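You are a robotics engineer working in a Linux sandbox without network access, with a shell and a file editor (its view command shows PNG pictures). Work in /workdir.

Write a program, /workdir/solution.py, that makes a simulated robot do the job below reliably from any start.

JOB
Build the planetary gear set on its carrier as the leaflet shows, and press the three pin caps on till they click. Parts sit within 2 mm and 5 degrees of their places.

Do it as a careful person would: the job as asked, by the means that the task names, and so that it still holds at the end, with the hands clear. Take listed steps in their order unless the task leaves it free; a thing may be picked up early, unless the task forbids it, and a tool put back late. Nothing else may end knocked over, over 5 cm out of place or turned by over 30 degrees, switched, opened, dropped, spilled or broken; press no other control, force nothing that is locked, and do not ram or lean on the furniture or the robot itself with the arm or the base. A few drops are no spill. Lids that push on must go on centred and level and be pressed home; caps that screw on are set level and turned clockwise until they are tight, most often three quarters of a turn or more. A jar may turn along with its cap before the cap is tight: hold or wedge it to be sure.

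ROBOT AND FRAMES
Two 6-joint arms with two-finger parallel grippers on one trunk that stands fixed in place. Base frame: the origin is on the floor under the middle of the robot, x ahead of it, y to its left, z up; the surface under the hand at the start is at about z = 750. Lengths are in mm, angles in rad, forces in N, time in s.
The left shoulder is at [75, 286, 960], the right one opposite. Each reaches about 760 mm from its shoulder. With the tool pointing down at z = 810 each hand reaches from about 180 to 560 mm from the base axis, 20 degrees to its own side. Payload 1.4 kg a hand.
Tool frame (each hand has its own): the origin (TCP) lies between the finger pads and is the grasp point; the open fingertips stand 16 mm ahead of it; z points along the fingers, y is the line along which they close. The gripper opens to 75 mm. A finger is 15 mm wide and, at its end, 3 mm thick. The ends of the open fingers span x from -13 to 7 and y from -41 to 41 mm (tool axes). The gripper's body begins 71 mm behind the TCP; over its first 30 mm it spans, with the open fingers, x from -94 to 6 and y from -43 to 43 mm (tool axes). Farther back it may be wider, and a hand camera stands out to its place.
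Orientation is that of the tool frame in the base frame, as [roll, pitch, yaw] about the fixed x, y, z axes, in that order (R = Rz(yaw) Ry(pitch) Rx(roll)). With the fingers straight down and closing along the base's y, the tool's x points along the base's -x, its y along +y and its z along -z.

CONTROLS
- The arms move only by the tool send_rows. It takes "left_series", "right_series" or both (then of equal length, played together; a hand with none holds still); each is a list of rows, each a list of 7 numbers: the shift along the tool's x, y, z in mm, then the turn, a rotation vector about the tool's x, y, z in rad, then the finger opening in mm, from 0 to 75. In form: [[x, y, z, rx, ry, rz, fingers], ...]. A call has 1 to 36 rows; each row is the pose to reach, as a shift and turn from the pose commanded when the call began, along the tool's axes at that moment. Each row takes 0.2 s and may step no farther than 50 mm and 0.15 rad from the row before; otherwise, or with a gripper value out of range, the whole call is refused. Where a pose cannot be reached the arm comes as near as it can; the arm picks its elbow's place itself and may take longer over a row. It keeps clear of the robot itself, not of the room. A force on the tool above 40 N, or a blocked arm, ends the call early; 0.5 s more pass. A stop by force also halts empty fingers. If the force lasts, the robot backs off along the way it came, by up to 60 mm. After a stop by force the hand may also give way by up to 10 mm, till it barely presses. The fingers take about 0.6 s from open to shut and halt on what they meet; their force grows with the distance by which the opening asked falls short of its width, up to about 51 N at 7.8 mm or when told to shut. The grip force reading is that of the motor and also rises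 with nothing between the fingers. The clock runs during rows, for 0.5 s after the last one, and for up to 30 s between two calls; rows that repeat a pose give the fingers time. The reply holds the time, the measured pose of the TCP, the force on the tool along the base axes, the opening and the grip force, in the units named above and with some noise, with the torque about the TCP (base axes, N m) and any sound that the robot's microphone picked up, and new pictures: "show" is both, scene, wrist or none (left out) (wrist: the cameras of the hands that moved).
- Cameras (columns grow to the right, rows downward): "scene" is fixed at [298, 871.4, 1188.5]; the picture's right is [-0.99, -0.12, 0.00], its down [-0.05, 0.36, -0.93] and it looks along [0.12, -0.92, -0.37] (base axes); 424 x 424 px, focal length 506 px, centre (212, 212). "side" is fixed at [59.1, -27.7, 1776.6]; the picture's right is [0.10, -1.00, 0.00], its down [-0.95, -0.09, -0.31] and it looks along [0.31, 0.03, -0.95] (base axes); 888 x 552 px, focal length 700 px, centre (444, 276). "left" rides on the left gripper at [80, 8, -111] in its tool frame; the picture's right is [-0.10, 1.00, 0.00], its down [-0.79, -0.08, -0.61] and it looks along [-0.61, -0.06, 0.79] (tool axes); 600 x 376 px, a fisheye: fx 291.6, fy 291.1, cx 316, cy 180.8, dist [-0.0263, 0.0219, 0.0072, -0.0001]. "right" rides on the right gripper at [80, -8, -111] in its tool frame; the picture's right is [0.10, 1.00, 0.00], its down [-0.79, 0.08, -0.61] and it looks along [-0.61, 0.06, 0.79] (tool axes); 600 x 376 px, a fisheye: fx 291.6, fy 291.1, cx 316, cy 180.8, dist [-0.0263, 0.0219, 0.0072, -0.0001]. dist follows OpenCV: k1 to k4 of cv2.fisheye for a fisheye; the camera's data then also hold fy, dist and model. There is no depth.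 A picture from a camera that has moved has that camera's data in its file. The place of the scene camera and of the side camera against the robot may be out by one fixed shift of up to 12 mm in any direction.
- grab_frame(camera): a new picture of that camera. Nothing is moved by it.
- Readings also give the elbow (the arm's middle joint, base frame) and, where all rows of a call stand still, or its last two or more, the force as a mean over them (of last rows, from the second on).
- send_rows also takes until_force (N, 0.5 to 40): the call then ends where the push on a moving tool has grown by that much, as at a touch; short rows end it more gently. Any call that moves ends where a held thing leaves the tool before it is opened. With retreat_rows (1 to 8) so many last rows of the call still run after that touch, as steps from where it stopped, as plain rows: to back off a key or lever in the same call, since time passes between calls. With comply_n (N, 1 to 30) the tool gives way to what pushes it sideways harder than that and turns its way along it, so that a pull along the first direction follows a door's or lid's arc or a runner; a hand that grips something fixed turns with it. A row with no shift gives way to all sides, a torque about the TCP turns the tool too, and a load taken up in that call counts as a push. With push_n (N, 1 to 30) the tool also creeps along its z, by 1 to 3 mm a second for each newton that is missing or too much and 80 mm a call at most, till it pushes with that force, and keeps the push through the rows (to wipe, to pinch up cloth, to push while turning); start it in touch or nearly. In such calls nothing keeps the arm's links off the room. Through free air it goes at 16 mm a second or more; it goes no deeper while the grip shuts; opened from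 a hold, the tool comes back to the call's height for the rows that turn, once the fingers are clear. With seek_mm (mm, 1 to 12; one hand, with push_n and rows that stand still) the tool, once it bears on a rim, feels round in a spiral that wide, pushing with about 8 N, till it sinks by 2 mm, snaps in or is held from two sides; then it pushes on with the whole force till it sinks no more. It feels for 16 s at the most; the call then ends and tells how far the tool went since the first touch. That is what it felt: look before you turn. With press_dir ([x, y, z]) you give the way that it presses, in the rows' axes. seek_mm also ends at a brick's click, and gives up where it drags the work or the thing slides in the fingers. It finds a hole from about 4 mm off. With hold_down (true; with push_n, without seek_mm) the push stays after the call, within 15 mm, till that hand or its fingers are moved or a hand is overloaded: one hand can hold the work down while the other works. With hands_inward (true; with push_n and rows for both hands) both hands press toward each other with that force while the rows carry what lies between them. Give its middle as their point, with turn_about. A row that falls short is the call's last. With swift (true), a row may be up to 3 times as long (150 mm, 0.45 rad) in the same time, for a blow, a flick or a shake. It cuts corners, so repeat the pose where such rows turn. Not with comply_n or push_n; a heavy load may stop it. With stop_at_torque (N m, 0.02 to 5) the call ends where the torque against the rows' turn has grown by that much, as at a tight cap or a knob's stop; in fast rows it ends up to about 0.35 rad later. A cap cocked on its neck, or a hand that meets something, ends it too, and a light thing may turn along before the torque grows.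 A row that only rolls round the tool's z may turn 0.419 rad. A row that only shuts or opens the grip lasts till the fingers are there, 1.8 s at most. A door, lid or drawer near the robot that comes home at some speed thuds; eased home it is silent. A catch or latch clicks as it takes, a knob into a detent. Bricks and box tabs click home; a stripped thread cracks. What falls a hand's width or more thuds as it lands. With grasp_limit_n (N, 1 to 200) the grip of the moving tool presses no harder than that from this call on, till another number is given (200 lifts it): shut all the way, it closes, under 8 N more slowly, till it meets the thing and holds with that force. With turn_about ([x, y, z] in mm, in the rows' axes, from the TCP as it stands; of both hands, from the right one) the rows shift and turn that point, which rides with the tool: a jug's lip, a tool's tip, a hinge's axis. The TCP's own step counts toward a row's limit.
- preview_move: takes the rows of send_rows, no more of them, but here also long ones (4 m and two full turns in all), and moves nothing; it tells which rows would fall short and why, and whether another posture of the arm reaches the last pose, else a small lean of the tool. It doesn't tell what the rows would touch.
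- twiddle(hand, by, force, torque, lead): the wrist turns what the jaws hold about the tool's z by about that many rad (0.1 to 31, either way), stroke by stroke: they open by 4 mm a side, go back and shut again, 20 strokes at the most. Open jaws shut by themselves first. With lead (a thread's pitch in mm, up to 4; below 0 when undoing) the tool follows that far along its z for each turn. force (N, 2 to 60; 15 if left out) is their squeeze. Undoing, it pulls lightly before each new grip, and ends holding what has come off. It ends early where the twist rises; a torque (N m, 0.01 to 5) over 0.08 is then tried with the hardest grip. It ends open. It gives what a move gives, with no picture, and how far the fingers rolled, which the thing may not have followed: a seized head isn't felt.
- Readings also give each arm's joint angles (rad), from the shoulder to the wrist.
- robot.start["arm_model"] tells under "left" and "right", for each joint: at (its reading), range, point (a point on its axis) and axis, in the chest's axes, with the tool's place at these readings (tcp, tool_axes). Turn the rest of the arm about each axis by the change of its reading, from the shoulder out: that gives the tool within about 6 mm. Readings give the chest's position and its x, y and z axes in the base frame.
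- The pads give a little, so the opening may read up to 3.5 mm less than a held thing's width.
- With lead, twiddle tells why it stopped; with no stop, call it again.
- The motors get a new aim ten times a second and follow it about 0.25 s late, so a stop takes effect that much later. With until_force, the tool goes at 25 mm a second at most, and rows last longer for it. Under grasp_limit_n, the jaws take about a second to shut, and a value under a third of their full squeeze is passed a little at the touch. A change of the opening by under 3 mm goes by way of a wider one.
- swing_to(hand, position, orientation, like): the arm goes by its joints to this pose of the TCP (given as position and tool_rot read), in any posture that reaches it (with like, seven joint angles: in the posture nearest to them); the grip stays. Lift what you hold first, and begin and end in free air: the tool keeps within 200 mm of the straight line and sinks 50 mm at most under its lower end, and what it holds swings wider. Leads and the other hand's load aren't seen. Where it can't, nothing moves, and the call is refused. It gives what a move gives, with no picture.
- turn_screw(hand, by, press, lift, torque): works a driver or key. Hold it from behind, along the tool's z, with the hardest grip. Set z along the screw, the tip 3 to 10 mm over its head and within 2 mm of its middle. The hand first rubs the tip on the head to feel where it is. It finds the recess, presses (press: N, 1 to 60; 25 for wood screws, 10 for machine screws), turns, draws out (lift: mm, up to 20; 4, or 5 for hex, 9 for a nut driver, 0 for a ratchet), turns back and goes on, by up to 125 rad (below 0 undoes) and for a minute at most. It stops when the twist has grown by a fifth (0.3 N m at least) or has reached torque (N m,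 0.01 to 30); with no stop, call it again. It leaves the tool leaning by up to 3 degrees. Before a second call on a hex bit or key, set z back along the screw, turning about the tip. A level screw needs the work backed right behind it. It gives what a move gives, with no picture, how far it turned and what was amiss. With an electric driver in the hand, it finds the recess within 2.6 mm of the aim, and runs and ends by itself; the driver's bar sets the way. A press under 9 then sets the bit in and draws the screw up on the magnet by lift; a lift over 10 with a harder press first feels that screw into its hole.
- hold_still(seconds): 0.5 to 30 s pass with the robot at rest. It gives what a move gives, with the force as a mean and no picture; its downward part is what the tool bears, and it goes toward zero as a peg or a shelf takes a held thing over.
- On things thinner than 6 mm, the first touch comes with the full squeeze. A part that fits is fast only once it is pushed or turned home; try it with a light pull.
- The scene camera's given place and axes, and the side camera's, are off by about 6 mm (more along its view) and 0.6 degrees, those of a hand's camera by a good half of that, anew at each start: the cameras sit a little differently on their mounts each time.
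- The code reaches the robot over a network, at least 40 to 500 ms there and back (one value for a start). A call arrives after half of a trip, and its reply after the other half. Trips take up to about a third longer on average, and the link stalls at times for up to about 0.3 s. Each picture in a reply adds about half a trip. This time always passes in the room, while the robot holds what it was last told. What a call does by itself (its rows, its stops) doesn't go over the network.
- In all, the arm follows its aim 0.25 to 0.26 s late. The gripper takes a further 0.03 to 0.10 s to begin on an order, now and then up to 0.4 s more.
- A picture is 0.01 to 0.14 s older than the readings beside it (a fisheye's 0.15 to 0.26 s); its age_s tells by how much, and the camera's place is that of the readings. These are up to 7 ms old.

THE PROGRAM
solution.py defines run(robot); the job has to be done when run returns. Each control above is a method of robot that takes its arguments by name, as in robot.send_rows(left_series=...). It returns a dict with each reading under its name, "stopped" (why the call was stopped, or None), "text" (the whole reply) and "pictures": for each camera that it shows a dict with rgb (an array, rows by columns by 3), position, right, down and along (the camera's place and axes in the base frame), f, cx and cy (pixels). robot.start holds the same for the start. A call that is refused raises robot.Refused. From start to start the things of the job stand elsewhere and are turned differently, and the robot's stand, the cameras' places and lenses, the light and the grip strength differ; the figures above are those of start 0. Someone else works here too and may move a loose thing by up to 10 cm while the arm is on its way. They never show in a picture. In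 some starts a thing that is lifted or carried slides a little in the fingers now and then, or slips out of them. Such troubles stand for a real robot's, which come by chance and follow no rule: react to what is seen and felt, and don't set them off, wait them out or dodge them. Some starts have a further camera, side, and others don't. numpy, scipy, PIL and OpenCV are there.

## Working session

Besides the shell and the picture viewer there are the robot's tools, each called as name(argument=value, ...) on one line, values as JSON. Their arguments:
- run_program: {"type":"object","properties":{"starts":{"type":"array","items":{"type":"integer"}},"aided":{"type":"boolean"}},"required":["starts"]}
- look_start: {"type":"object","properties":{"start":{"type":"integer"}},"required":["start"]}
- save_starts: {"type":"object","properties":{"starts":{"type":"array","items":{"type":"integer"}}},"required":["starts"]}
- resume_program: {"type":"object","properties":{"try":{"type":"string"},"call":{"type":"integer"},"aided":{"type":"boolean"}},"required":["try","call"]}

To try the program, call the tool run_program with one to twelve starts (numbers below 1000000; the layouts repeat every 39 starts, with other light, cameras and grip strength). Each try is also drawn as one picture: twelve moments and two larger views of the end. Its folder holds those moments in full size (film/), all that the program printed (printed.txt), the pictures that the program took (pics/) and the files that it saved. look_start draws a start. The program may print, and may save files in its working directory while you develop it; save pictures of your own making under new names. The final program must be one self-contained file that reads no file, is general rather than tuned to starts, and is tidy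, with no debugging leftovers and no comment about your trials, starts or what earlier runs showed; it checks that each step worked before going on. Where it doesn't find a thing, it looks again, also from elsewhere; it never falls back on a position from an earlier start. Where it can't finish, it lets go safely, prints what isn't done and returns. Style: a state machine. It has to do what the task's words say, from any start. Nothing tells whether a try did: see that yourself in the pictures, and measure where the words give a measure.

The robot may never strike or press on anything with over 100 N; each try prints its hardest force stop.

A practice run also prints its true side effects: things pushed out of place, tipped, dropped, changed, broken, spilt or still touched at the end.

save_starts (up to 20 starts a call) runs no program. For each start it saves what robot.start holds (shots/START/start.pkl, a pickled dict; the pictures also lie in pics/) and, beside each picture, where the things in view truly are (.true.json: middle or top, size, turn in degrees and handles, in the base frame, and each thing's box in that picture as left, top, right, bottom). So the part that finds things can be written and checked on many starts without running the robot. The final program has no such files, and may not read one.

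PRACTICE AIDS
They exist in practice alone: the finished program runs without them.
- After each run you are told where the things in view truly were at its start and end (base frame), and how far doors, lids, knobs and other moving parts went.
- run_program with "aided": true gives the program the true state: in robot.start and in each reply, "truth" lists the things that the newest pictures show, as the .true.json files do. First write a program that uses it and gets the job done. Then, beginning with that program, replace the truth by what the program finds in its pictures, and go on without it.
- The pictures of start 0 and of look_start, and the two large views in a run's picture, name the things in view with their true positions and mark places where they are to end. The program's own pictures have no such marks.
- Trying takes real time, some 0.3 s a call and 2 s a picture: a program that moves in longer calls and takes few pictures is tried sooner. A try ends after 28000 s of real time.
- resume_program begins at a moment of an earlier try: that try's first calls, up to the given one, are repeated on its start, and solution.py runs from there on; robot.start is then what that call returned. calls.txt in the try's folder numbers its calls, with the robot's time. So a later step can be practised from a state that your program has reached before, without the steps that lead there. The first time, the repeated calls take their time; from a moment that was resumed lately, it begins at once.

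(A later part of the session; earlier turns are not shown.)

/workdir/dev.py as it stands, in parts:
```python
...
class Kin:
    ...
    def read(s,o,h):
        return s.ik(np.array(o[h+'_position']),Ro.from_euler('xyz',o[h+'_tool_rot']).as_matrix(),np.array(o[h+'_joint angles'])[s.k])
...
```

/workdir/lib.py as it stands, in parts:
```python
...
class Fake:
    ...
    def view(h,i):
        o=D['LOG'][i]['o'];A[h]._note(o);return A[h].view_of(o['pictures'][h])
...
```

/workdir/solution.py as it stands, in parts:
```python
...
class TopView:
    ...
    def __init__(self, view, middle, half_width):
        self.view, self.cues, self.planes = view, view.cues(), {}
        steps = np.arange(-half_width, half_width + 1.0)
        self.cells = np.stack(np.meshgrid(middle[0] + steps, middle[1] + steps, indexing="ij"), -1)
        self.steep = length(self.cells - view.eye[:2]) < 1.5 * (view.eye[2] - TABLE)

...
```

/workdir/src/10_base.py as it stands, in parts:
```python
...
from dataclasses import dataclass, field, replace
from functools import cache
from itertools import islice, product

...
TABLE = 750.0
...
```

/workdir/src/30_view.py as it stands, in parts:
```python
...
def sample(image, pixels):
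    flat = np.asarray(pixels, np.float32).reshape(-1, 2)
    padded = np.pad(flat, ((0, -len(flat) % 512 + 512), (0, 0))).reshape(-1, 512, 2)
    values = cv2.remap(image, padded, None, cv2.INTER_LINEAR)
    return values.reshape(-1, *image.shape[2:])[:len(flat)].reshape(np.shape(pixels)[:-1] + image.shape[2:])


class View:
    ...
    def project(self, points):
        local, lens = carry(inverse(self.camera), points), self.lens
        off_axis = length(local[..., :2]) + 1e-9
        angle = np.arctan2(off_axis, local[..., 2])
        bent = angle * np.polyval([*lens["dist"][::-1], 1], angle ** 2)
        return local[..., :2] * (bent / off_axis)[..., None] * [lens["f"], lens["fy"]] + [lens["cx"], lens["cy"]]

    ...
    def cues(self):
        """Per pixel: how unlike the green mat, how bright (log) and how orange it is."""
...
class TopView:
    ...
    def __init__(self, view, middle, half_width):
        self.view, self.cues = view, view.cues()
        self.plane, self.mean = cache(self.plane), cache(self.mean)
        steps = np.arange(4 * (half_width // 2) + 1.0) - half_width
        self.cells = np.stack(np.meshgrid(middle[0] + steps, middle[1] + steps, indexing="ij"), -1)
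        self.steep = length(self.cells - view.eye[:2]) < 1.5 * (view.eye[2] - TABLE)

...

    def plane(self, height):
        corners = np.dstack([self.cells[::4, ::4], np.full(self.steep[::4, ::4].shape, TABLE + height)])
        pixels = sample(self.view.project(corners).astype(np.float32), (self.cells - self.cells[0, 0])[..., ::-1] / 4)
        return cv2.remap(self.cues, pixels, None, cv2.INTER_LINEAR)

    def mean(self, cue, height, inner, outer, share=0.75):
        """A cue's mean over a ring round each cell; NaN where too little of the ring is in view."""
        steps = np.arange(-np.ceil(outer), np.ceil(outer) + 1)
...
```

```bash
cd /workdir; cat src/55_scout.py src/60_plan.py
```

```text
# ---------------------------------------------------------------- looking around

WORKPLACE = np.array([420.0, 65.0, TABLE + DISC_HEIGHT])      # where the hands first look for the carrier
CALIBRATION_VIEWS = ((330, 0, 0), (260, 0, 0), (240, 50, 0), (240, -50, 0), (250, 20, 30), (250, -20, 25),
                     (300, 30, 0), (300, -30, 0), (300, 0, 20))                   # distance, askew, least lean
SURVEY_ROWS = ((150, 0), (255, 0), (350, 8), (395, 25))       # the camera's x and the hand's lean
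SURVEY_LINES = {"left": (60, 240, 420), "right": (0, -160, -330)}


def viewpoint(arm, eye, heading, lean):
    axes = tool_axes(heading, lean)
    return frame(axes, eye - axes @ arm.world.mounts[arm.hand][:3, 3])


def vantage(arm, target, distance, askew=0.0, least_lean=0, floor=SAFE_HEIGHT):
    """The tool pose with the steepest view of a point that the arm can reach, or None."""
    out = target - arm.chain.base
    heading = np.arctan2(out[1], out[0]) + askew
    for lean in np.arange(least_lean, 41, 5) * DEG:
        slant = lean + 23 * DEG
        pose = viewpoint(arm, target - distance * polar(np.sin(slant), heading, -np.cos(slant)), heading, lean)
        pose = raised(pose, max(0.0, floor - pose[2, 3]))
        if arm.slack(pose) > 0.08 and clear_of_stand(arm, pose):
            return pose
    return None


def top_view(view):
    """The top view of the piece of table that a view shows best."""
    height = view.eye[2] - TABLE
    ahead = unit(view.camera[:2, 2])
    return TopView(view, view.eye[:2] + 0.65 * height * ahead, int(min(0.95 * height, 240)))


def track_carrier(view, carrier, blockers=(), reach=8):
    spread = spread_of(4, 3, 1 * DEG, 1.5 * DEG)
    return fit_shape(view, carrier.shape, carrier.pose, spread, reach, blockers)


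def learn_from(arm, view, shot):
    """Adjust map and calibration to a new shot, and take its drift as the arm's."""
    world = arm.world
    world.shots.append(shot)
    world.adjust()
    if any(part.trusted for part, _, _ in shot.sights):
        arm.drift = shot.drift
    view.tool = arm.pose


def observe(arm):
    """Take a picture and bring the map up to date with it. Returns the parts that it shows."""
    world = arm.world
    view, shot = arm.look()
    top, carrier, shown = top_view(view), world.of_kind(CARRIER)[0], []
    fit = track_carrier(view, carrier)
    items = []
    if fit.good(0.5, 0.3):
        world.add_sight(shot, view, carrier, fit.pose)
        items.append((carrier.shape, fit.pose, "%.2f" % fit.support))
    for kind, fit in detect(top, KINDS[1:]):
        if length(fit.pose[:2, 3] - carrier.place) < 80:
            continue
        items.append((kind, fit.pose, "%s %.2f" % (kind.name[:3], fit.support)))
        gate = 5 + 0.035 * length(fit.pose[:3, 3] - view.eye)
        part = next((p for p in world.of_kind(kind) if length(p.place - fit.pose[:2, 3]) < gate), None)
        if part is None:
            part = Part(kind, upright([*fit.pose[:2, 3], TABLE], yaw_of(fit.pose)))
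            world.parts.append(part)
        else:
            part.trusted = True
        world.add_sight(shot, view, part, fit.pose)
        shown.append(part)
    keep("observe", view, *items)
    for part in world.standing():
        weight = min(2.0, (280 / length(part.pose[:3, 3] - view.eye)) ** 2)
        if part in shown:
            part.belief = min(part.belief + weight, 4.0)
        elif part is not carrier and top.would_show(part):
            part.belief -= 0.6 * weight
            part.present = part.belief > 0
    learn_from(arm, view, shot)
    world.mat.note(view, top.cues)
    return shown


def calibrate_camera(arm, views):
    """Set the camera's place on the hand by where its pictures show the open fingers."""
    lens = dict(views[0].lens, rgb=np.mean([view.rgb for view in views], 0))
    fit = fit_fingers(View(lens, np.eye(4), arm.given_mount, views[0].opening))
    note("mount", arm.hand, fit.pose[:3, 3], fit.support)
    if fit.support > 0.45:
        views[-1].mount = arm.world.mounts[arm.hand] = inverse(fit.pose) @ arm.given_mount


def calibrate_arm(arm, carrier):
    """View the carrier from several sides, finding it first if need be. Returns it."""
    world, views, sightings = arm.world, [], 0
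    arm.order = FULL_OPEN
    for index, (distance, askew, lean) in enumerate(CALIBRATION_VIEWS):
        target = carrier.pose[:3, 3] if carrier else WORKPLACE + polar(70.0 * (index > 0), 2.4 * index)
        pose = vantage(arm, target, distance if sightings else 330, askew * DEG, lean, SAFE_HEIGHT + 20)
        if pose is None or sightings == 6:
            continue
        arm.travel(pose, SAFE_HEIGHT + 20)
        view, shot = arm.look()
        views.append(view)
        calibrate_camera(arm, views)
        found = detect(TopView(view, target[:2], 130 if sightings else 200), [CARRIER])
        note("calib", arm.hand, index, [(f.pose[:3, 3], f.support) for _, f in found])
        keep("calib", view, *[(CARRIER, f.pose, "%.2f" % f.support) for _, f in found])
        for _, fit in found[:1]:
            if carrier is None:
                carrier = Part(CARRIER, upright([*fit.pose[:2, 3], rest_height(CARRIER)], yaw_of(fit.pose)), 9, trusted=True)
                world.parts.append(carrier)
            world.add_sight(shot, view, carrier, fit.pose)
            learn_from(arm, view, shot)
            sightings += 1
    if sightings < 2:
        raise Setback("the carrier is not in sight")
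    return carrier


def survey_side(arm, round_=0):
    """Observe the arm's half of the table; each round looks from other places."""
    shift = polar(45.0 * (round_ > 0), 2.4 * round_, -12.0 * round_)
    arm.order = FULL_OPEN
    for line, y in enumerate(SURVEY_LINES[arm.hand]):
        for x, lean in SURVEY_ROWS[::1 if line % 2 else -1]:
            pose = viewpoint(arm, shift + [x, y, 1000], 0, lean * DEG)
            if arm.slack(pose) > 0.05 and clear_of_stand(arm, pose):
                arm.travel(pose, SAFE_HEIGHT)
                observe(arm)


# ---------------------------------------------------------------- choosing a grip

LEANS = np.array([0, 10, -10, 20, -20, 30, 40, 50]) * DEG
STAND_FRONT, STAND_TOP = 165.0, 858.0      # the robot keeps its hands this far from the slab under its arms
CARRY_HEIGHT = 852.0                       # nothing on the table reaches so high
OPEN_HAND = hand_points(FULL_OPEN)
HANDOVER = np.array([320.0, 20.0])         # a place that both arms reach well
STOP_COST = 3.0
FINGER_ROOM = 5.0                          # gap on either side of a part between open fingers


@dataclass(frozen=True)
class Grip:
    """A way of standing the hand over an upright part."""
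    kind: Kind
    lean: float
    heading: float
    side: int = 0           # on which side of the tool the axis of a part gripped aside lies
    cost: float = 0.0

    def pose(self, part_pose):
        """The tool's pose; the part's axis crosses the pads where they reach lowest."""
        hold, axes = self.kind.hold, tool_axes(self.heading, self.lean)
        overlap = min(3.0, 0.75 * (self.kind.height - hold.tips))
        slope, way = abs(np.tan(self.lean)) + 1e-6, 1 if self.lean >= 0 else -1
        ahead = way * np.clip(overlap * (1 / slope - slope) / 2, 0, 7)
        corner = carry(upright(part_pose[:3, 3], self.heading), [-ahead, -self.side * hold.aside, hold.tips])
        return frame(axes, corner - axes @ (FINGERTIP * [way, 1, 1]))

    @property
    def carry_height(self):
        """The tool's height at which both it and the part clear everything."""
        return max(SAFE_HEIGHT, CARRY_HEIGHT + self.pose(np.eye(4))[2, 3])


def crowding(world, points, obstacles):
    """A cost for hand points that come close to parts, to the stand or to anything else on the table."""
    gaps = [solid.clearance(carry(inverse(part.pose), points)) for part in obstacles for solid in part.shape.solids]
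    gaps.append(max(-2.0, world.mat.clearance(points)))
    return float(np.sum(np.maximum(0, 1 - np.array(gaps) / 7) ** 2) * 4 + 50 * (min(gaps[:-1], default=1) < 0.5))


def clear_of_stand(arm, pose):
    points = carry(arm.reading_for(raised(pose, -6)), OPEN_HAND)
    return np.maximum(points[:, 0] - STAND_FRONT, points[:, 2] - STAND_TOP).min() > 0


def grips_at(arm, kind, part_pose, lean, side, headings, obstacles):
    """The grips at a place that the arm can reach, the roomiest first."""
    points = hand_points(kind.hold.width + 2 * FINGER_ROOM)
    near = [part for part in obstacles if length(part.place - part_pose[:2, 3]) < part.kind.radius + 170]
    out = part_pose[:3, 3] - arm.chain.base
    grips = []
    for heading in headings:
        askew = abs(wrapped(heading - np.arctan2(out[1], out[0])))
        if askew < 105 * DEG:
            grip = Grip(kind, lean, heading, side)
            cost = crowding(arm.world, carry(grip.pose(part_pose), points), near) + 0.3 * askew ** 2
            grips.append(replace(grip, cost=cost))
    for grip in sorted(grips, key=lambda grip: grip.cost):
        pose = grip.pose(part_pose)
        if (grip.cost < 40 and arm.slack(pose) > 0.1 and clear_of_stand(arm, pose)
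                and arm.slack(raised(pose, grip.carry_height + 12 - pose[2, 3])) > 0.04):
            yield grip


@dataclass
class Route:
    """How one arm takes a part from where it is to a goal: its seat, or a stop on the table."""
    arm: Arm
    pick: Grip
    put: Grip
    goal: np.ndarray
    cost: float

    @property
    def final(self):
        return self.goal[2, 3] > TABLE + 1


def plan_route(arms, part, goal):
    """The best route of one of the arms for a part to the goal pose, or None."""
    kind, final, best = part.kind, goal[2, 3] > TABLE + 1, None
    around = np.arange(0, 360, 10) * DEG
    turned = final and kind is SPIDER
    for lean, arm, side in product(LEANS, arms, (-1, 1) if kind.hold.aside else (0,)):
        awkward = (lean / ((15 if final else 25) * DEG)) ** 2 + (lean < 0)
        if best and best.cost < awkward:
            continue
        obstacles = [other for other in arm.world.standing() if other is not part and other.belief > 1]
        for pick in islice(grips_at(arm, kind, part.pose, lean, side, around, obstacles), 12 if turned else 1):
            headings = pick.heading + yaw_of(goal) - yaw_of(part.pose) + np.arange(3) * 2 * np.pi / 3 if turned else around
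            for put in islice(grips_at(arm, kind, goal, lean, side, headings, obstacles), 1):
                cost = awkward + pick.cost + put.cost
                if not best or cost < best.cost:
                    best = Route(arm, pick, put, goal, cost)
    return best


def free_spots(world, kind, near):
    """Poses on the table where a part can be set down with room around it, the handiest first."""
    places = np.stack(np.meshgrid(np.arange(260.0, 500, 12), np.arange(-300.0, 400, 12)), -1).reshape(-1, 2)
    gaps = [length(places - part.place) - part.kind.radius - 20 * (part.kind is CARRIER) for part in world.standing()]
    room = np.min(gaps + [world.mat.at(world.mat.room, places)], 0) - kind.radius
    score = np.where(room > 14, np.minimum(room, 40) - length(places - near) / 8, -np.inf)
    while np.isfinite(score.max()):
        place = places[score.argmax()]
        yield upright([*place, TABLE])
        score[length(places - place) < 70] = -np.inf


def plan(arms, part, seat):
    """The route straight to the seat or, where that is awkward, to a stop on the way."""
    world = arms[0].world
    world.mat.refresh(world.standing())
    direct = plan_route(arms, part, seat)
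    if direct and (part.handed or direct.cost < STOP_COST + 1):
        return direct
    for spot in islice(free_spots(world, part.kind, HANDOVER), 6):
        first = plan_route(arms, part, spot)
        second = first and plan_route(arms, replace(part, pose=spot), seat)
        if second:
            return direct if direct and direct.cost < first.cost + STOP_COST + second.cost else first
    return direct
```

```bash
cd /workdir; cat src/70_handle.py src/80_job.py src/debug.py dev_run.py build.sh e5.py
```

```text
# ---------------------------------------------------------------- handling a part

SEATED = 4.0                # a part that stops this near its seat is on it
SNAP_LIMIT = 32.0           # the hardest push on a cap
SEARCH = ((0, 0), (0, 0), (1.2, 0), (-1.2, 0), (0.5, 0.9), (-0.5, -0.9), (2.4, 0), (-2.4, 0), (1.2, -0.9), (-1.2, 0.9))


@dataclass
class Load:
    """A part in the fingers."""
    arm: Arm
    kind: Kind
    grip: Grip
    held: np.ndarray        # its pose in the tool's frame

    def still_there(self):
        return abs(self.arm.opening - self.kind.hold.width + 1) < 3.5

    def check(self):
        if not self.still_there():
            raise Setback(f"the {self.kind.name} is not in the fingers")

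    def tool_for(self, grip, pose, height=0.0, turn=0.0):
        """The tool's pose that brings the part to this height over a pose."""
        heading = grip.heading + turn
        if self.kind is SPIDER and pose[2, 3] > TABLE + 1:
            heading -= wrapped(yaw_of(frame(tool_axes(grip.heading, grip.lean)) @ self.held) - yaw_of(pose), 2 * np.pi / 3)
        axes = tool_axes(heading, grip.lean)
        return frame(axes, pose[:3, 3] + height * UP - axes @ self.held[:3, 3])

    def measure(self, carrier=None):
        """See how the part lies in the fingers and, in the same picture, where the hand is over the carrier."""
        self.check()
        view, _ = self.arm.look()
        fit = fit_shape(view, self.kind, view.tool @ self.held, spread_of(2, 0.8, 1 * DEG, 2 * DEG), 6)
        items = [(self.kind, fit.pose, "%.2f" % fit.support)]
        moved = change_to(inverse(view.tool) @ fit.pose, self.held)
        note("held", moved[:3], moved[3:] / DEG, "%.2f %.2f" % (fit.support, fit.seen))
        if fit.support > 0.35:
            self.held = inverse(view.tool) @ fit.pose
        if carrier:
            fit = track_carrier(view, carrier, [(view.tool @ self.held, self.kind.solids)])
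            items.append((carrier.shape, fit.pose, "%.2f" % fit.support))
            note("carrier", change_to(fit.pose, carrier.pose)[:3], change_to(fit.pose, carrier.pose)[3:] / DEG, "%.2f %.2f" % (fit.support, fit.seen))
            if fit.good(0.3, 0.1):
                self.arm.drift = self.arm.drift + change_to(carrier.pose @ inverse(fit.pose) @ view.tool, view.tool)
        keep("held " + self.kind.name, view, *items)

    def release(self):
        self.arm.relax()
        self.arm.grip(self.kind.hold.width + 8)


def pick_up(arm, grip, part):
    kind = part.kind
    arm.order = kind.hold.width + 2 * FINGER_ROOM
    hover = kind.height - kind.hold.tips + 17
    arm.travel(raised(grip.pose(part.pose), hover), SAFE_HEIGHT)
    view, _ = arm.look()
    fit = fit_shape(view, kind, part.pose, spread_of(4, 1.0, 0.5 * DEG, 3 * DEG), 10)
    keep("pre " + kind.name, view, (kind, fit.pose, "%.2f" % fit.support))
    note("pregrasp", kind.name, change_to(fit.pose, part.pose)[:3], "%.2f %.2f" % (fit.support, fit.seen))
    if fit.support < 0.22:
        raise Setback(f"the {kind.name} is no longer there")
    seen = upright([*fit.pose[:2, 3], TABLE], yaw_of(fit.pose))
    goal = grip.pose(seen)
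    if kind is WASHER:
        left = arm.descend(raised(goal, -6), push=2.5, free=9, sway=1.2) - 6
        note("table touched at %.2f" % left)
    elif arm.descend(goal, sway=1.5) > 4:
        raise Setback(f"the fingers met something on their way round the {kind.name}")
    held = inverse(arm.pose) @ seen
    arm.grip(0)
    held[1, 3] = grip.side * kind.hold.aside
    if kind is RING:
        held[0, 3] = (inverse(goal) @ seen)[0, 3]
    note("gripped", arm.opening, change_to(arm.pose, goal)[:3], "held", held[:3, 3])
    return Load(arm, kind, grip, held)


def set_down(load, grip, spot):
    """Stand the part on the table. Returns its pose."""
    arm = load.arm
    arm.travel(load.tool_for(grip, spot, 18), grip.carry_height)
    load.measure()
    arm.descend(load.tool_for(grip, spot, -6), push=2.5, free=9, sway=1.2)
    load.check()
    pose = arm.pose @ load.held
    load.release()
    return upright([*pose[:2, 3], TABLE], yaw_of(pose))


def insert(load, grip, carrier, step):
    """Lower the part onto its seat; where it meets something on the way, lift it and try a little aside."""
    arm, kind = load.arm, load.kind
    seat, block = carrier.pose @ upright(step.seat), step.entry - step.seat[2]
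    arm.travel(load.tool_for(grip, seat, block + 19), grip.carry_height)
    load.measure(carrier)
    arm.descend(load.tool_for(grip, seat, block + 8))
    pitch = 2 * np.pi / kind.folds if kind in (PLANET, RING) else 0.0
    for attempt, (ahead, aside) in enumerate(SEARCH):
        load.measure(carrier)
        target = frame(seat[:3, :3], carry(upright(seat[:3, 3], grip.heading), [ahead, aside, 0]))
        goal = load.tool_for(grip, target, -3, wrapped(0.38 * pitch * attempt, pitch or 1))
        if attempt:
            lead = change_to(arm.aim, arm.reading) * [1, 1, 0, 1, 1, 1]
            arm.send(arm.line_to(nudged(arm.reading_for(raised(goal, block + 12)), lead), 6))
        twist = 0.25 * pitch + (1.5 * DEG if kind is SPIDER and block < 18 else 0)
        block = arm.descend(goal, 3.5 + 0.5 * attempt, block + 4, 2.5, twist, load.held[:3, 3]) - 3
        say("  lowered to %.1f" % block, change_to(arm.pose, raised(goal, 3))[:3], arm.force)
        load.check()
        if block < SEATED:
            return
    raise Setback(f"the {kind.name} does not go in")


def press(arm, clicks):
    """Push down until a cap clicks. Returns whether it did."""
    for _ in range(22):
        if arm.clicks > clicks or arm.force[2] - arm.free_force > SNAP_LIMIT:
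            break
        if arm.shift(-4 * UP, 2)["stopped"]:
            break
        note("press", arm.pose[:3, 3], arm.force)
    return arm.clicks > clicks


def press_with_fingertips(arm, grip, seat):
    """Push on a seated cap's top with the shut fingers. Returns whether it clicked."""
    top = raised(grip.pose(seat), CAP.height - CAP.hold.tips)
    arm.move(raised(top, 18), 8)
    arm.grip(0)
    clicks = arm.clicks
    return arm.descend(raised(top, -4), free=9) > 1 and press(arm, clicks)


# ---------------------------------------------------------------- the job

PATIENCE = 10               # setbacks borne in one step


class Job:
    """The state machine: each state is a method that returns the next one."""

    def __init__(self, robot):
        self.robot, self.world = robot, World()
        self.arms = [Arm(robot, hand, self.world) for hand in HANDS]
        self.parked, self.steps, self.setbacks, self.searches = [], list(LEAFLET), 0, 0
        self.carrier = self.part = self.route = self.load = self.lost_at = None

    def run(self, state):
        while state:
            try:
                checkpoint(self, state)
                state = state()
            except (Setback, self.robot.Refused) as trouble:
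                print("Setback:", trouble); note("SETBACK", trouble)
                self.setbacks += 1
                state = self.recover if self.setbacks < PATIENCE else self.give_up if self.setbacks < PATIENCE + 3 else None

    @property
    def seat(self):
        return self.carrier.pose @ upright(self.steps[0].seat)

    def park(self, arm):
        if arm not in self.parked:
            side = 1 if arm.hand == "left" else -1
            arm.travel(frame(tool_axes(side * 30 * DEG, 10 * DEG), [280, side * 420, 1000]), SAFE_HEIGHT)
            self.parked.append(arm)

    def use(self, arm):
        """Clear the way for this arm."""
        for other in self.arms:
            if other is not arm:
                self.park(other)
        self.parked = [other for other in self.parked if other is not arm]
        return arm

    def look_at(self, arm, target, distance, askew=0.0):
        """Observe a point from above, if the arm can. Returns the parts that it saw."""
        pose = vantage(arm, target, distance, askew)
        if pose is None:
            return []
        self.use(arm).travel(pose, SAFE_HEIGHT)
        arm.order = FULL_OPEN
        return observe(arm)

    # ------------------------------------------------------------ states

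    def calibrate(self):
        for arm in self.arms:
            self.carrier = calibrate_arm(self.use(arm), self.carrier)
            survey_side(arm)
        for p in sorted(self.world.standing(), key=lambda p: p.kind.name): note("map", p.kind.name, p.pose[:3, 3], "%.1f" % p.belief)
        return self.choose

    def choose(self):
        """Settle on the part for the next step."""
        if not self.steps:
            return self.finish
        for self.part in self.world.of_kind(self.steps[0].kind):
            self.route = plan(self.arms, self.part, self.seat)
            if self.route:
                return self.inspect
        return self.search

    def search(self):
        """Look for a missing part: first round where it was last, then all over the table."""
        kind = self.steps[0].kind
        self.searches += 1
        say("SEARCH", kind.name, self.lost_at)
        if self.searches > 4:
            return self.give_up
        if self.lost_at is not None:
            target, self.lost_at = np.array([*self.lost_at, TABLE]), None
            arm = min(self.arms, key=lambda arm: length(target - arm.chain.base))
            for distance, askew in ((300, 0), (260, 45), (260, -45)):
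                if any(part.kind is kind for part in self.look_at(arm, target, distance, askew * DEG)):
                    break
        else:
            for arm in self.arms:
                survey_side(self.use(arm), self.searches)
        return self.choose

    def inspect(self):
        """Make sure from close by that the part is what and where the map says."""
        part, arm = self.part, self.route.arm
        for askew in (0, 35):
            if part in self.look_at(arm, part.pose[:3, 3], 215, askew * DEG):
                self.route = plan(self.arms, part, self.seat)
                if self.route:
                    return self.pick
        say("not confirmed", part.kind.name, part.place, "%.1f" % part.belief)
        part.present, self.lost_at = False, part.place
        return self.choose

    def pick(self):
        r = self.route
        say("STEP", 15 - len(self.steps), self.part.kind.name, self.part.place, r.arm.hand, "lean %.0f pick %.0f put %.0f" % (r.pick.lean / DEG, r.pick.heading / DEG, r.put.heading / DEG), "cost %.1f" % r.cost, "" if r.final else "via %s" % r.goal[:2, 3])
        arm = self.use(self.route.arm)
        self.load = pick_up(arm, self.route.pick, self.part)
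        self.load.check()
        self.part.present = False
        arm.relax()
        arm.shift(22 * UP, 6)
        self.load.measure()
        return self.place if self.route.final else self.hand_over

    def hand_over(self):
        pose = set_down(self.load, self.route.put, self.route.goal)
        self.world.parts.append(Part(self.load.kind, pose, belief=5, handed=True))
        self.load = None
        return self.choose

    def place(self):
        load, arm, step = self.load, self.load.arm, self.steps[0]
        clicks = arm.clicks
        insert(load, self.route.put, self.carrier, step)
        clicked = step.kind is CAP and press(arm, clicks)
        load.release()
        self.load = None
        arm.shift((step.entry - step.seat[2] + 20) * UP, 8)
        if step.kind is CAP and not clicked and not press_with_fingertips(arm, self.route.put, self.seat):
            say("NO CLICK")
        return self.check

    def check(self):
        step, arm = self.steps[0], self.route.arm
        self.carrier.build_on(step)
        view, _ = arm.look()
        fit = track_carrier(view, self.carrier)
        keep("after " + step.kind.name, view, (self.carrier.shape, fit.pose, "%.2f" % fit.support))
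        self.steps.pop(0)
        self.setbacks = self.searches = 0
        return self.choose

    def recover(self):
        """Get a hand that still holds its part rid of it, and begin the step anew."""
        load = self.load
        if load and load.still_there():
            load.arm.relax()
            for spot in islice(free_spots(self.world, load.kind, self.part.place), 12):
                for grip in grips_at(load.arm, load.kind, spot, load.grip.lean, load.grip.side, np.arange(0, 360, 10) * DEG, self.world.standing()):
                    self.route = Route(load.arm, load.grip, grip, spot, 0)
                    return self.hand_over
        if load:
            self.lost_at, self.load = load.arm.pose[:2, 3], None
            load.release()
        return self.choose if self.carrier else self.calibrate

    def give_up(self):
        print("Not done:", ", ".join(step.kind.name for step in self.steps))
        if self.load:
            self.load.release()
            self.load = None
        return self.finish

    def finish(self):
        for arm in self.arms:
            self.park(arm)


def run(robot):
    job = Job(robot)
    job.run(job.calibrate)


# ---- development hooks
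import pickle, time, io, os
LOG = []
np.set_printoptions(precision=2, suppress=True, linewidth=170)
def bare(lens): return {k: v for k, v in lens.items() if k != 'rgb'}
class Spy:
    def __init__(s, r): s.r = r; s.start = r.start; s.Refused = r.Refused; s.n = 0
    def __getattr__(s, name):
        f = getattr(s.r, name)
        def call(**kw):
            o = f(**kw); s.n += 1
            for pic in o.get('pictures', {}).values(): pic['sum'] = int(pic['rgb'].sum(dtype=np.int64))
            LOG.append(dict(name=name, kw=kw, o=dict(o, pictures={k: bare(v) for k, v in o.get('pictures', {}).items()}), n=s.n, t=time.time()))
            extra = [l for l in o.get('text', '').split('\n') if not l.startswith(('time:', 'left_', 'right_', 'chest', 'left joints', 'right joints')) and l.strip()]
            if extra: note('   ', {k: v for k, v in kw.items() if 'series' not in k}, ' | '.join(extra)[:200])
            return o
        return call
def _names():
    g = globals(); d = {id(v): k for k, v in g.items() if isinstance(v, (type, Kind)) and k[0] != '_' and getattr(v, '__module__', __name__) == __name__}
    d.update({id(s): ('step', i) for i, s in enumerate(LEAFLET)}); return d
def dump(obj, path):
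    names = _names()
    class P(pickle.Pickler):
        def persistent_id(s, o):
            if isinstance(o, Spy): return 'ROBOT'
            return names.get(id(o))
    with open(path, 'wb') as f: P(f, 2).dump(obj)
def load(path, robot=None):
    class U(pickle.Unpickler):
        def persistent_load(s, k):
            if k == 'ROBOT': return robot
            if isinstance(k, tuple): return LEAFLET[k[1]]
            return globals()[k]
    return U(open(path, 'rb')).load()
VIEWS = []
def keep(tag, view, *items):
    """Remember a view with the shapes fitted in it."""
    VIEWS.append(dict(tag=tag, lens=bare(view.lens), tool=view.tool.copy(), mount=view.mount, opening=view.opening, items=list(items), n=LOG[-1]['n'] if LOG else 0))
def save(**kw): dump(dict(LOG=LOG, VIEWS=VIEWS, **kw), 'log.pkl')
NOTES = []
def note(*a, show=False):
    t = ' '.join(str(x) for x in a); t = '%d %s' % (LOG[-1]['n'] if LOG else 0, t)
    with open('notes.txt', 'a') as f: f.write(t + '\n')
    if show: print(t)
def say(*a): note('*', *a)
CK = None
def checkpoint(job, state):
    note('STATE', state.__name__)
    if state.__name__ in ('choose', 'place'): dump((job, state.__name__), 'ck_%d.pkl' % job.robot.n)
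def run(robot):
    robot = Spy(robot); t = time.time()
    try:
        if CK:
            job, name = load(CK, robot); robot.n = int(CK.split('_')[-1][:-4]); job.run(getattr(job, name))
        else:
            job = Job(robot); job.run(job.calibrate)
    finally:
        save(start=dict(robot.start, pictures={k: bare(v) for k, v in robot.start['pictures'].items()})); print('left to do', len(job.steps), 'real %.0f' % (time.time() - t))
#!/bin/bash
# build.sh [experiment.py]
cd /workdir; cat src/[0-9]*.py > core.py
if [ -n "$1" ]; then cat core.py src/debug.py "$@" > solution.py; else cp core.py solution.py; fi
python3 -c "import ast;ast.parse(open('/workdir/solution.py').read())"
import glob, json
NAMES={'pinion washer':WASHER,'needle bearing':BEARING,'planet pinion':PLANET,'sun pinion':SUN,'ring gear':RING,'carrier spider':SPIDER,'pin cap':CAP,'planet carrier':CARRIER}
def checkpoint(*a): pass
def run(robot):
    robot = Spy(robot); t = time.time()
    s=int(os.getcwd().split('start')[-1]); th={}
    for f in glob.glob(f'/workdir/shots/{s%39}/pics/*.true.json'):
        for x in json.load(open(f))['things']:
            if x['name'] in NAMES: th[tuple(x['centre'])]=NAMES[x['name']]
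    job = Job(robot)
    try:
        job.calibrate()
        off=np.zeros(2)
        for c,k in sorted(th.items(),key=lambda e:e[0][1]):
            if k is CARRIER: continue
            try: job.look_at(job.arms[int(c[1]<20)],np.array([*(off+c[:2]),TABLE]),215); VIEWS[-1]['tag']='inspect '+k.name
            except Setback as e: note('SETBACK',e)
    except Exception as e: print('EXC',repr(e))
    finally:
        save(start=dict(robot.start, pictures={k: bare(v) for k, v in robot.start['pictures'].items()}),world=job.world); print('real %.0f' % (time.time() - t))
```

```bash
cd /workdir; cat show.py evaldet.py evalmap.py lib.py; ls; ls runs; du -sh runs; df -h /workdir
```

```text
#!/usr/bin/env python3
# show.py run [tag-substring|n:a-b] [scale] [raw]
import sys;sys.path.insert(0,'/workdir')
from lib import *
def views(run):
    d=run if '/' in run else (glob.glob(f'/workdir/runs/{run}')+glob.glob(f'/workdir/runs/{run}*'))[0]
    D=load(d+'/log.pkl');D['dir']=d;D['startno']=int(d.split('start')[-1].split('_')[0])
    if not os.path.exists(d+'/index.pkl'):
        pickle.dump({int(cv2.imread(f).sum(dtype=np.int64)):f for f in glob.glob(d+'/pics/*.png')},open(d+'/index.pkl','wb'))
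    idx=pickle.load(open(d+'/index.pkl','rb'))
    D['VIEWS']=[Lazy(v,file=idx.get(v['lens'].get('sum'))) for v in D['VIEWS']];D['idx']=idx
    return D
class Lazy(dict):
    def __missing__(v,k):
        if k!='view': raise KeyError(k)
        lens=v['lens'] if 'rgb' in v['lens'] else dict(v['lens'],rgb=cv2.imread(v['file'])[...,::-1])
        return View(lens,v['tool'],v['mount'],v['opening'])
if __name__=='__main__':
    a=sys.argv;V=views(a[1])['VIEWS'];sel=a[2] if len(a)>2 else ''
    if sel.startswith('n:'):
        rs=[list(map(int,r.split('-'))) for r in sel[2:].split(',')];V=[v for v in V if any(r[0]<=v['n']<=r[-1] for r in rs)]
    else: V=[v for v in V if sel in v['tag']]
    sc=int(a[3]) if len(a)>3 else 2;crop=(180,20,450,260) if 'full' not in a else (0,0,600,270)
    ims=[]
    for v in V[:12]:
        im=draw(v['view'],[] if 'raw' in a else v['items'],sc,crop=crop);cv2.putText(im,'%d %s'%(v['n'],v['tag']),(3,14),0,.5,(0,255,255));ims.append(im)
    print(len(V));mont(ims,'/workdir/v/a.png',cols=max(1,min(len(ims),1700//ims[0].shape[1])))
import sys;sys.path.insert(0,'/workdir')
from evalmap import *
import multiprocessing as mp, collections
def one(d):
    cv2.setNumThreads(1)
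    D=views(d);L=labelled(D['startno'],pickle.load(open(d+'/A.pkl','rb')));car=D['world'].of_kind(CARRIER)[0];R=[];t0=time.time()
    for i,v in enumerate(D['VIEWS']):
        if v['tag']=='calib' or v['n']<55: continue
        vw=v['view'];top=top_view(vw);F=[(k,f) for k,f in detect(top,KINDS[1:],[(CARRIER,car.pose)]) if length(f.pose[:2,3]-car.place)>80];used=set()
        for k,pose,tilt,yaw in L:
            m=[j for j,(q,f) in enumerate(F) if q is k and length(f.pose[:2,3]-pose[:2,3])<(18 if k in (SPIDER,WASHER) else 12)];used|=set(m)
            if not m and top.would_show(Part(k,pose)) and np.abs(pose[:2,3]-top.cells.mean((0,1))).max()<len(top.cells)/2-k.radius-10:
                t=np.minimum(np.nan_to_num(top.likeness(k),nan=-1),1.5);sc=np.where(length(top.cells-pose[:2,3])<(12 if k is SPIDER else 5),t.min(0)+.2*t.mean(0),-9);c=np.unravel_index(sc.argmax(),sc.shape)
                p0=upright([*top.cells[c],750]);f=locate(vw,k,p0,np.ceil(1+1500/length(p0[:3,3]-vw.eye)))
                R.append(('miss',k.name,d,i,f.pose,t[:,c[0],c[1]],f.support,pose[2,3]))
            elif m: R.append(('hit',k.name,d,i,F[m[0]][1].pose,None,F[m[0]][1].support,0))
        for j,(k,f) in enumerate(F):
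            if j not in used:
                t=np.minimum(np.nan_to_num(top.likeness(k),nan=-1),1.5);sc=np.where(length(top.cells-f.pose[:2,3])<6,t.min(0)+.2*t.mean(0),-9);c=np.unravel_index(sc.argmax(),sc.shape)
                R.append(('false',k.name,d,i,f.pose,t[:,c[0],c[1]],f.support,0))
    return R
def show(R,what,name,n=24,half=26):
    ims=[];rs=[r for r in R if r[0]==what and r[1] in name];rs=rs[::max(1,len(rs)//n)][:n];C={}
    for r in rs:
        vw=C.setdefault(r[2],views(r[2]))['VIEWS'][r[3]]['view'];k=[k for k in KINDS if k.name==r[1]][0]
        u=vw.project(r[4][:3,3]+[0,0,k.height/2]).astype(int);h=half+int(k.radius);x0=max(0,u[0]-h);y0=max(0,u[1]-h)
        im=cv2.resize(draw(vw,[(k,r[4])],3,gamma=.6,crop=(x0,y0,x0+2*h,y0+2*h)),(200,200))
        cv2.putText(im,'%s %s %.2f'%(r[2][-2:],r[1][:3],r[6]),(2,12),0,.45,(0,255,255));cv2.putText(im,' '.join('%.1f'%x for x in r[5]),(2,195),0,.4,(0,255,255));ims.append(im)
    mont(ims,'v/a.png',cols=8)
if __name__=='__main__':
    with mp.Pool(2) as p: R=sum(p.map(one,sorted(glob.glob('runs/016*'))),[])
    pickle.dump(R,open('/tmp/R.pkl','wb'))
    for k in KINDS[1:]:
        c=collections.Counter(r[0] for r in R if r[1]==k.name);M=[r for r in R if r[1]==k.name and r[0]=='miss']
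        print(k.name,dict(c),'failing tests',np.sum([r[5]<=0 for r in M],0),'only support',sum(r[5].min()>0 for r in M),'hit support',np.percentile([r[6] for r in R if r[1]==k.name and r[0]=='hit'],[5,50]))
import sys;sys.path.insert(0,'/workdir')
from show import *
def map_vs_truth(parts,s,verbose=True):
    T=[t for t in truth(s) if t[0] is not CARRIER];P=[p for p in parts if p.kind is not CARRIER]
    pairs=[(t,p) for t in T for p in P if p.kind is t[0] and length(p.place-t[1][:2])<20 and p.belief>1.5 and p.kind is not SPIDER]
    X=np.array([[*t[1][:2],1] for t,p in pairs]);Y=np.array([p.place for t,p in pairs]);w=np.ones(len(X))
    for _ in range(4): A=np.linalg.lstsq(X*w[:,None],Y*w[:,None],rcond=None)[0];r=length(X@A-Y);w=1/(1+(r/2)**2)
    return A,r
def labelled(s,A):
    out=[]
    for k,c,yaw,tilt in truth(s):
        if k is CARRIER: continue
        c=c.astype(float).copy();pose=upright([*(np.r_[c[:2],1]@A),TABLE]);
        if k is WASHER: pose[2,3]=c[2]-1
        out.append((k,pose,tilt,yaw))
    return out
if __name__=='__main__':
  for d in sorted(glob.glob('runs/%s*'%sys.argv[1])):
    D=views(d);s=D['startno'];W=D['world'];A,r=map_vs_truth(W.standing(),s);L=labelled(s,A)
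    pickle.dump(A,open(d+'/A.pkl','wb'))
    used=set();miss=[]
    for k,pose,tilt,yaw in L:
        c=[p for p in W.of_kind(k) if length(p.place-pose[:2,3])<(16 if k is SPIDER else 7)]
        if c: used.add(c[0]);
        if not c or c[0].belief<1.5: miss.append('%s(%d,%d,%d)%s'%(k.name,*pose[:3,3],'%.1f'%c[0].belief if c else ''))
    print(s,'res %.1f'%np.median(r),'scale',np.diag(A)[:2],'MISS',*miss,'FALSE',*['%s%.1f'%(p.kind.name[:3],p.belief) for p in W.standing() if p not in used and p.kind is not CARRIER and p.belief>0.5], open(d+'/notes.txt').read().count('SETBACK'))
import glob,pickle,json,time,sys
from mont import mont
_src=''.join(open(f).read() for f in sorted(glob.glob('/workdir/src/[0-9]*.py')))
open('/workdir/core.py','w').write(_src)
from core import *
exec(open('/workdir/src/debug.py').read())
np.set_printoptions(precision=2,suppress=True,linewidth=170)
NAMES={'pinion washer':WASHER,'needle bearing':BEARING,'planet pinion':PLANET,'sun pinion':SUN,'ring gear':RING,'carrier spider':SPIDER,'pin cap':CAP,'planet carrier':CARRIER}
def truth(s):
    th={}
    for f in glob.glob(f'/workdir/shots/{s%39}/pics/*.true.json'):
        for t in json.load(open(f))['things']:
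            if t['name'] in NAMES: th[(t['name'],tuple(t['centre']))]=(NAMES[t['name']],np.array(t['centre']),t['yaw'],t['tilt'])
    return list(th.values())
def rawview(o,h):
    j=o['pictures'][h];T=frame(Rotation.from_euler('xyz',o[h+'_tool_rot']).as_matrix(),o[h+'_position'])
    C=frame(Rotation.from_matrix(np.array([j['right'],j['down'],j['along']]).T).as_matrix(),j['position'])
    return View(j,T,inverse(T)@C,o[h+'_width'])
def draw(view,items,scale=2,gamma=.65,crop=None):
    im=np.clip(255*(view.rgb[...,::-1]/255)**gamma,0,255).astype(np.uint8)
    im=cv2.resize(im,None,fx=scale,fy=scale,interpolation=cv2.INTER_CUBIC)
    for it in items:
        shape,pose=it[:2];txt=it[2] if len(it)>2 else ''
        p=trace_edges(view,shape.edges,shape.solids,pose)[0]
        for u in view.project(carry(pose,p)):
            u=np.round((u+.5)*scale-.5).astype(int);cv2.circle(im,tuple(map(int,u)),1 if scale>3 else 0,(255,0,255),-1)
        u=view.project(pose[:3,3])*scale
        if txt: cv2.putText(im,txt,(int(u[0])+12,int(u[1])),0,.4,(0,255,255))
    if crop: im=im[crop[1]*scale:crop[3]*scale,crop[0]*scale:crop[2]*scale]
    return np.ascontiguousarray(im)
class Fake:
    def __init__(s,st): s.start=st
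def replay(run):
    D=pickle.load(open(f'runs/{run}/log.pkl','rb'));W=World();A={h:Arm(Fake(D['start']),h,W) for h in HANDS}
    def view(h,i):
        o=D['LOG'][i]['o'];A[h]._note(o);return A[h].view_of(o['pictures'][h])
    return D,W,A,view
CARRIERS={}
def truth(s):
    th={}
    for f in glob.glob(f'/workdir/shots/{s%39}/pics/*.true.json'):
        for t in json.load(open(f))['things']:
            if t['name'] in NAMES: th[(t['name'],tuple(t['centre']))]=(NAMES[t['name']],np.array(t['centre']),t['yaw'],t['tilt'])
    return list(th.values())
ba.py
body.py
build.sh
cfg.py
core.py
dev.py
dev_run.py
e1.py
e2.py
e3.py
e4.py
e5.py
evaldet.py
evalmap.py
explib.py
lib.py
mont.py
pics
refine.py
runs
shots
show.py
solution.py
src
start0
v
003_start0
004_start11
005_start11
006_start2
006_start9
007_start0
008_start0
009_start0
010_start0
011_start0
012_start0
013_start0
014_start0
015_start40
015_start41
015_start42
015_start48
015_start49
015_start51
015_start52
015_start54
015_start56
015_start60
015_start65
015_start69
016_start2
016_start40
016_start42
016_start48
016_start51
016_start54
016_start56
016_start60
016_start69
016_start9
1.2G	runs
Filesystem      Size  Used Avail Use% Mounted on
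/dev/vda        252G  3.2G   79G   4% /
```

```bash
cd /workdir; python3 - <<'E'
import re
s=open('src/30_view.py').read()
s=s.replace("""        self.view, self.cues = view, view.cues()
        self.plane, self.mean = cache(self.plane), cache(self.mean)
""","""        self.view, self.cues, self.planes = view, view.cues(), {}
""")
s=s.replace("""    def plane(self, height):
        corners = np.dstack([self.cells[::4, ::4], np.full(self.steep[::4, ::4].shape, TABLE + height)])
        pixels = sample(self.view.project(corners).astype(np.float32), (self.cells - self.cells[0, 0])[..., ::-1] / 4)
        return cv2.remap(self.cues, pixels, None, cv2.INTER_LINEAR)
""","""    def plane(self, height):
        if height not in self.planes:
            corners = np.dstack([self.cells[::4, ::4], np.full(self.steep[::4, ::4].shape, TABLE + height)])
            pixels = sample(self.view.project(corners).astype(np.float32), (self.cells - self.cells[0, 0])[..., ::-1] / 4)
            self.planes[height] = cv2.remap(self.cues, pixels, None, cv2.INTER_LINEAR)
        return self.planes[height]
""")
open('src/30_view.py','w').write(s)
s=open('src/10_base.py').read()
s=s.replace("from functools import cache\n","")
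open('src/10_base.py','w').write(s)
E
grep -n cache src/*.py; (ulimit -v 1800000; timeout 560 python3 evaldet.py > /tmp/evaldet.txt 2>&1 &) ; sleep 45; free -m; cat /tmp/evaldet.txt
```

```text
               total        used        free      shared  buff/cache   available
Mem:            3984         713        3178          13         313        3271
Swap:              0           0           0
```

View /workdir/start0/pics/000_side.png

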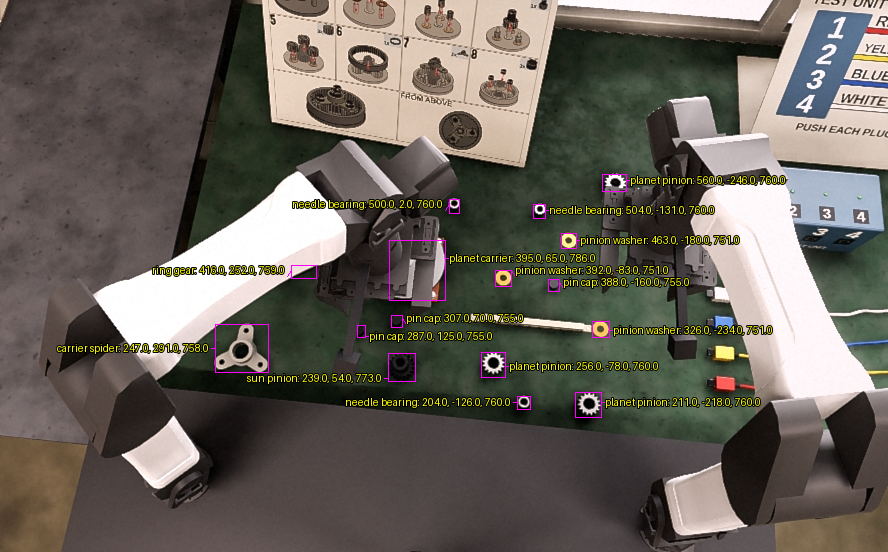

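```bash
cd /workdir; cat /tmp/evaldet.txt; free -m | head -2; timeout 100 python3 show.py 014_start0 after 2
```

```text
               total        used        free      shared  buff/cache   available
Mem:            3984         907        2941          13         356        3077
11
```

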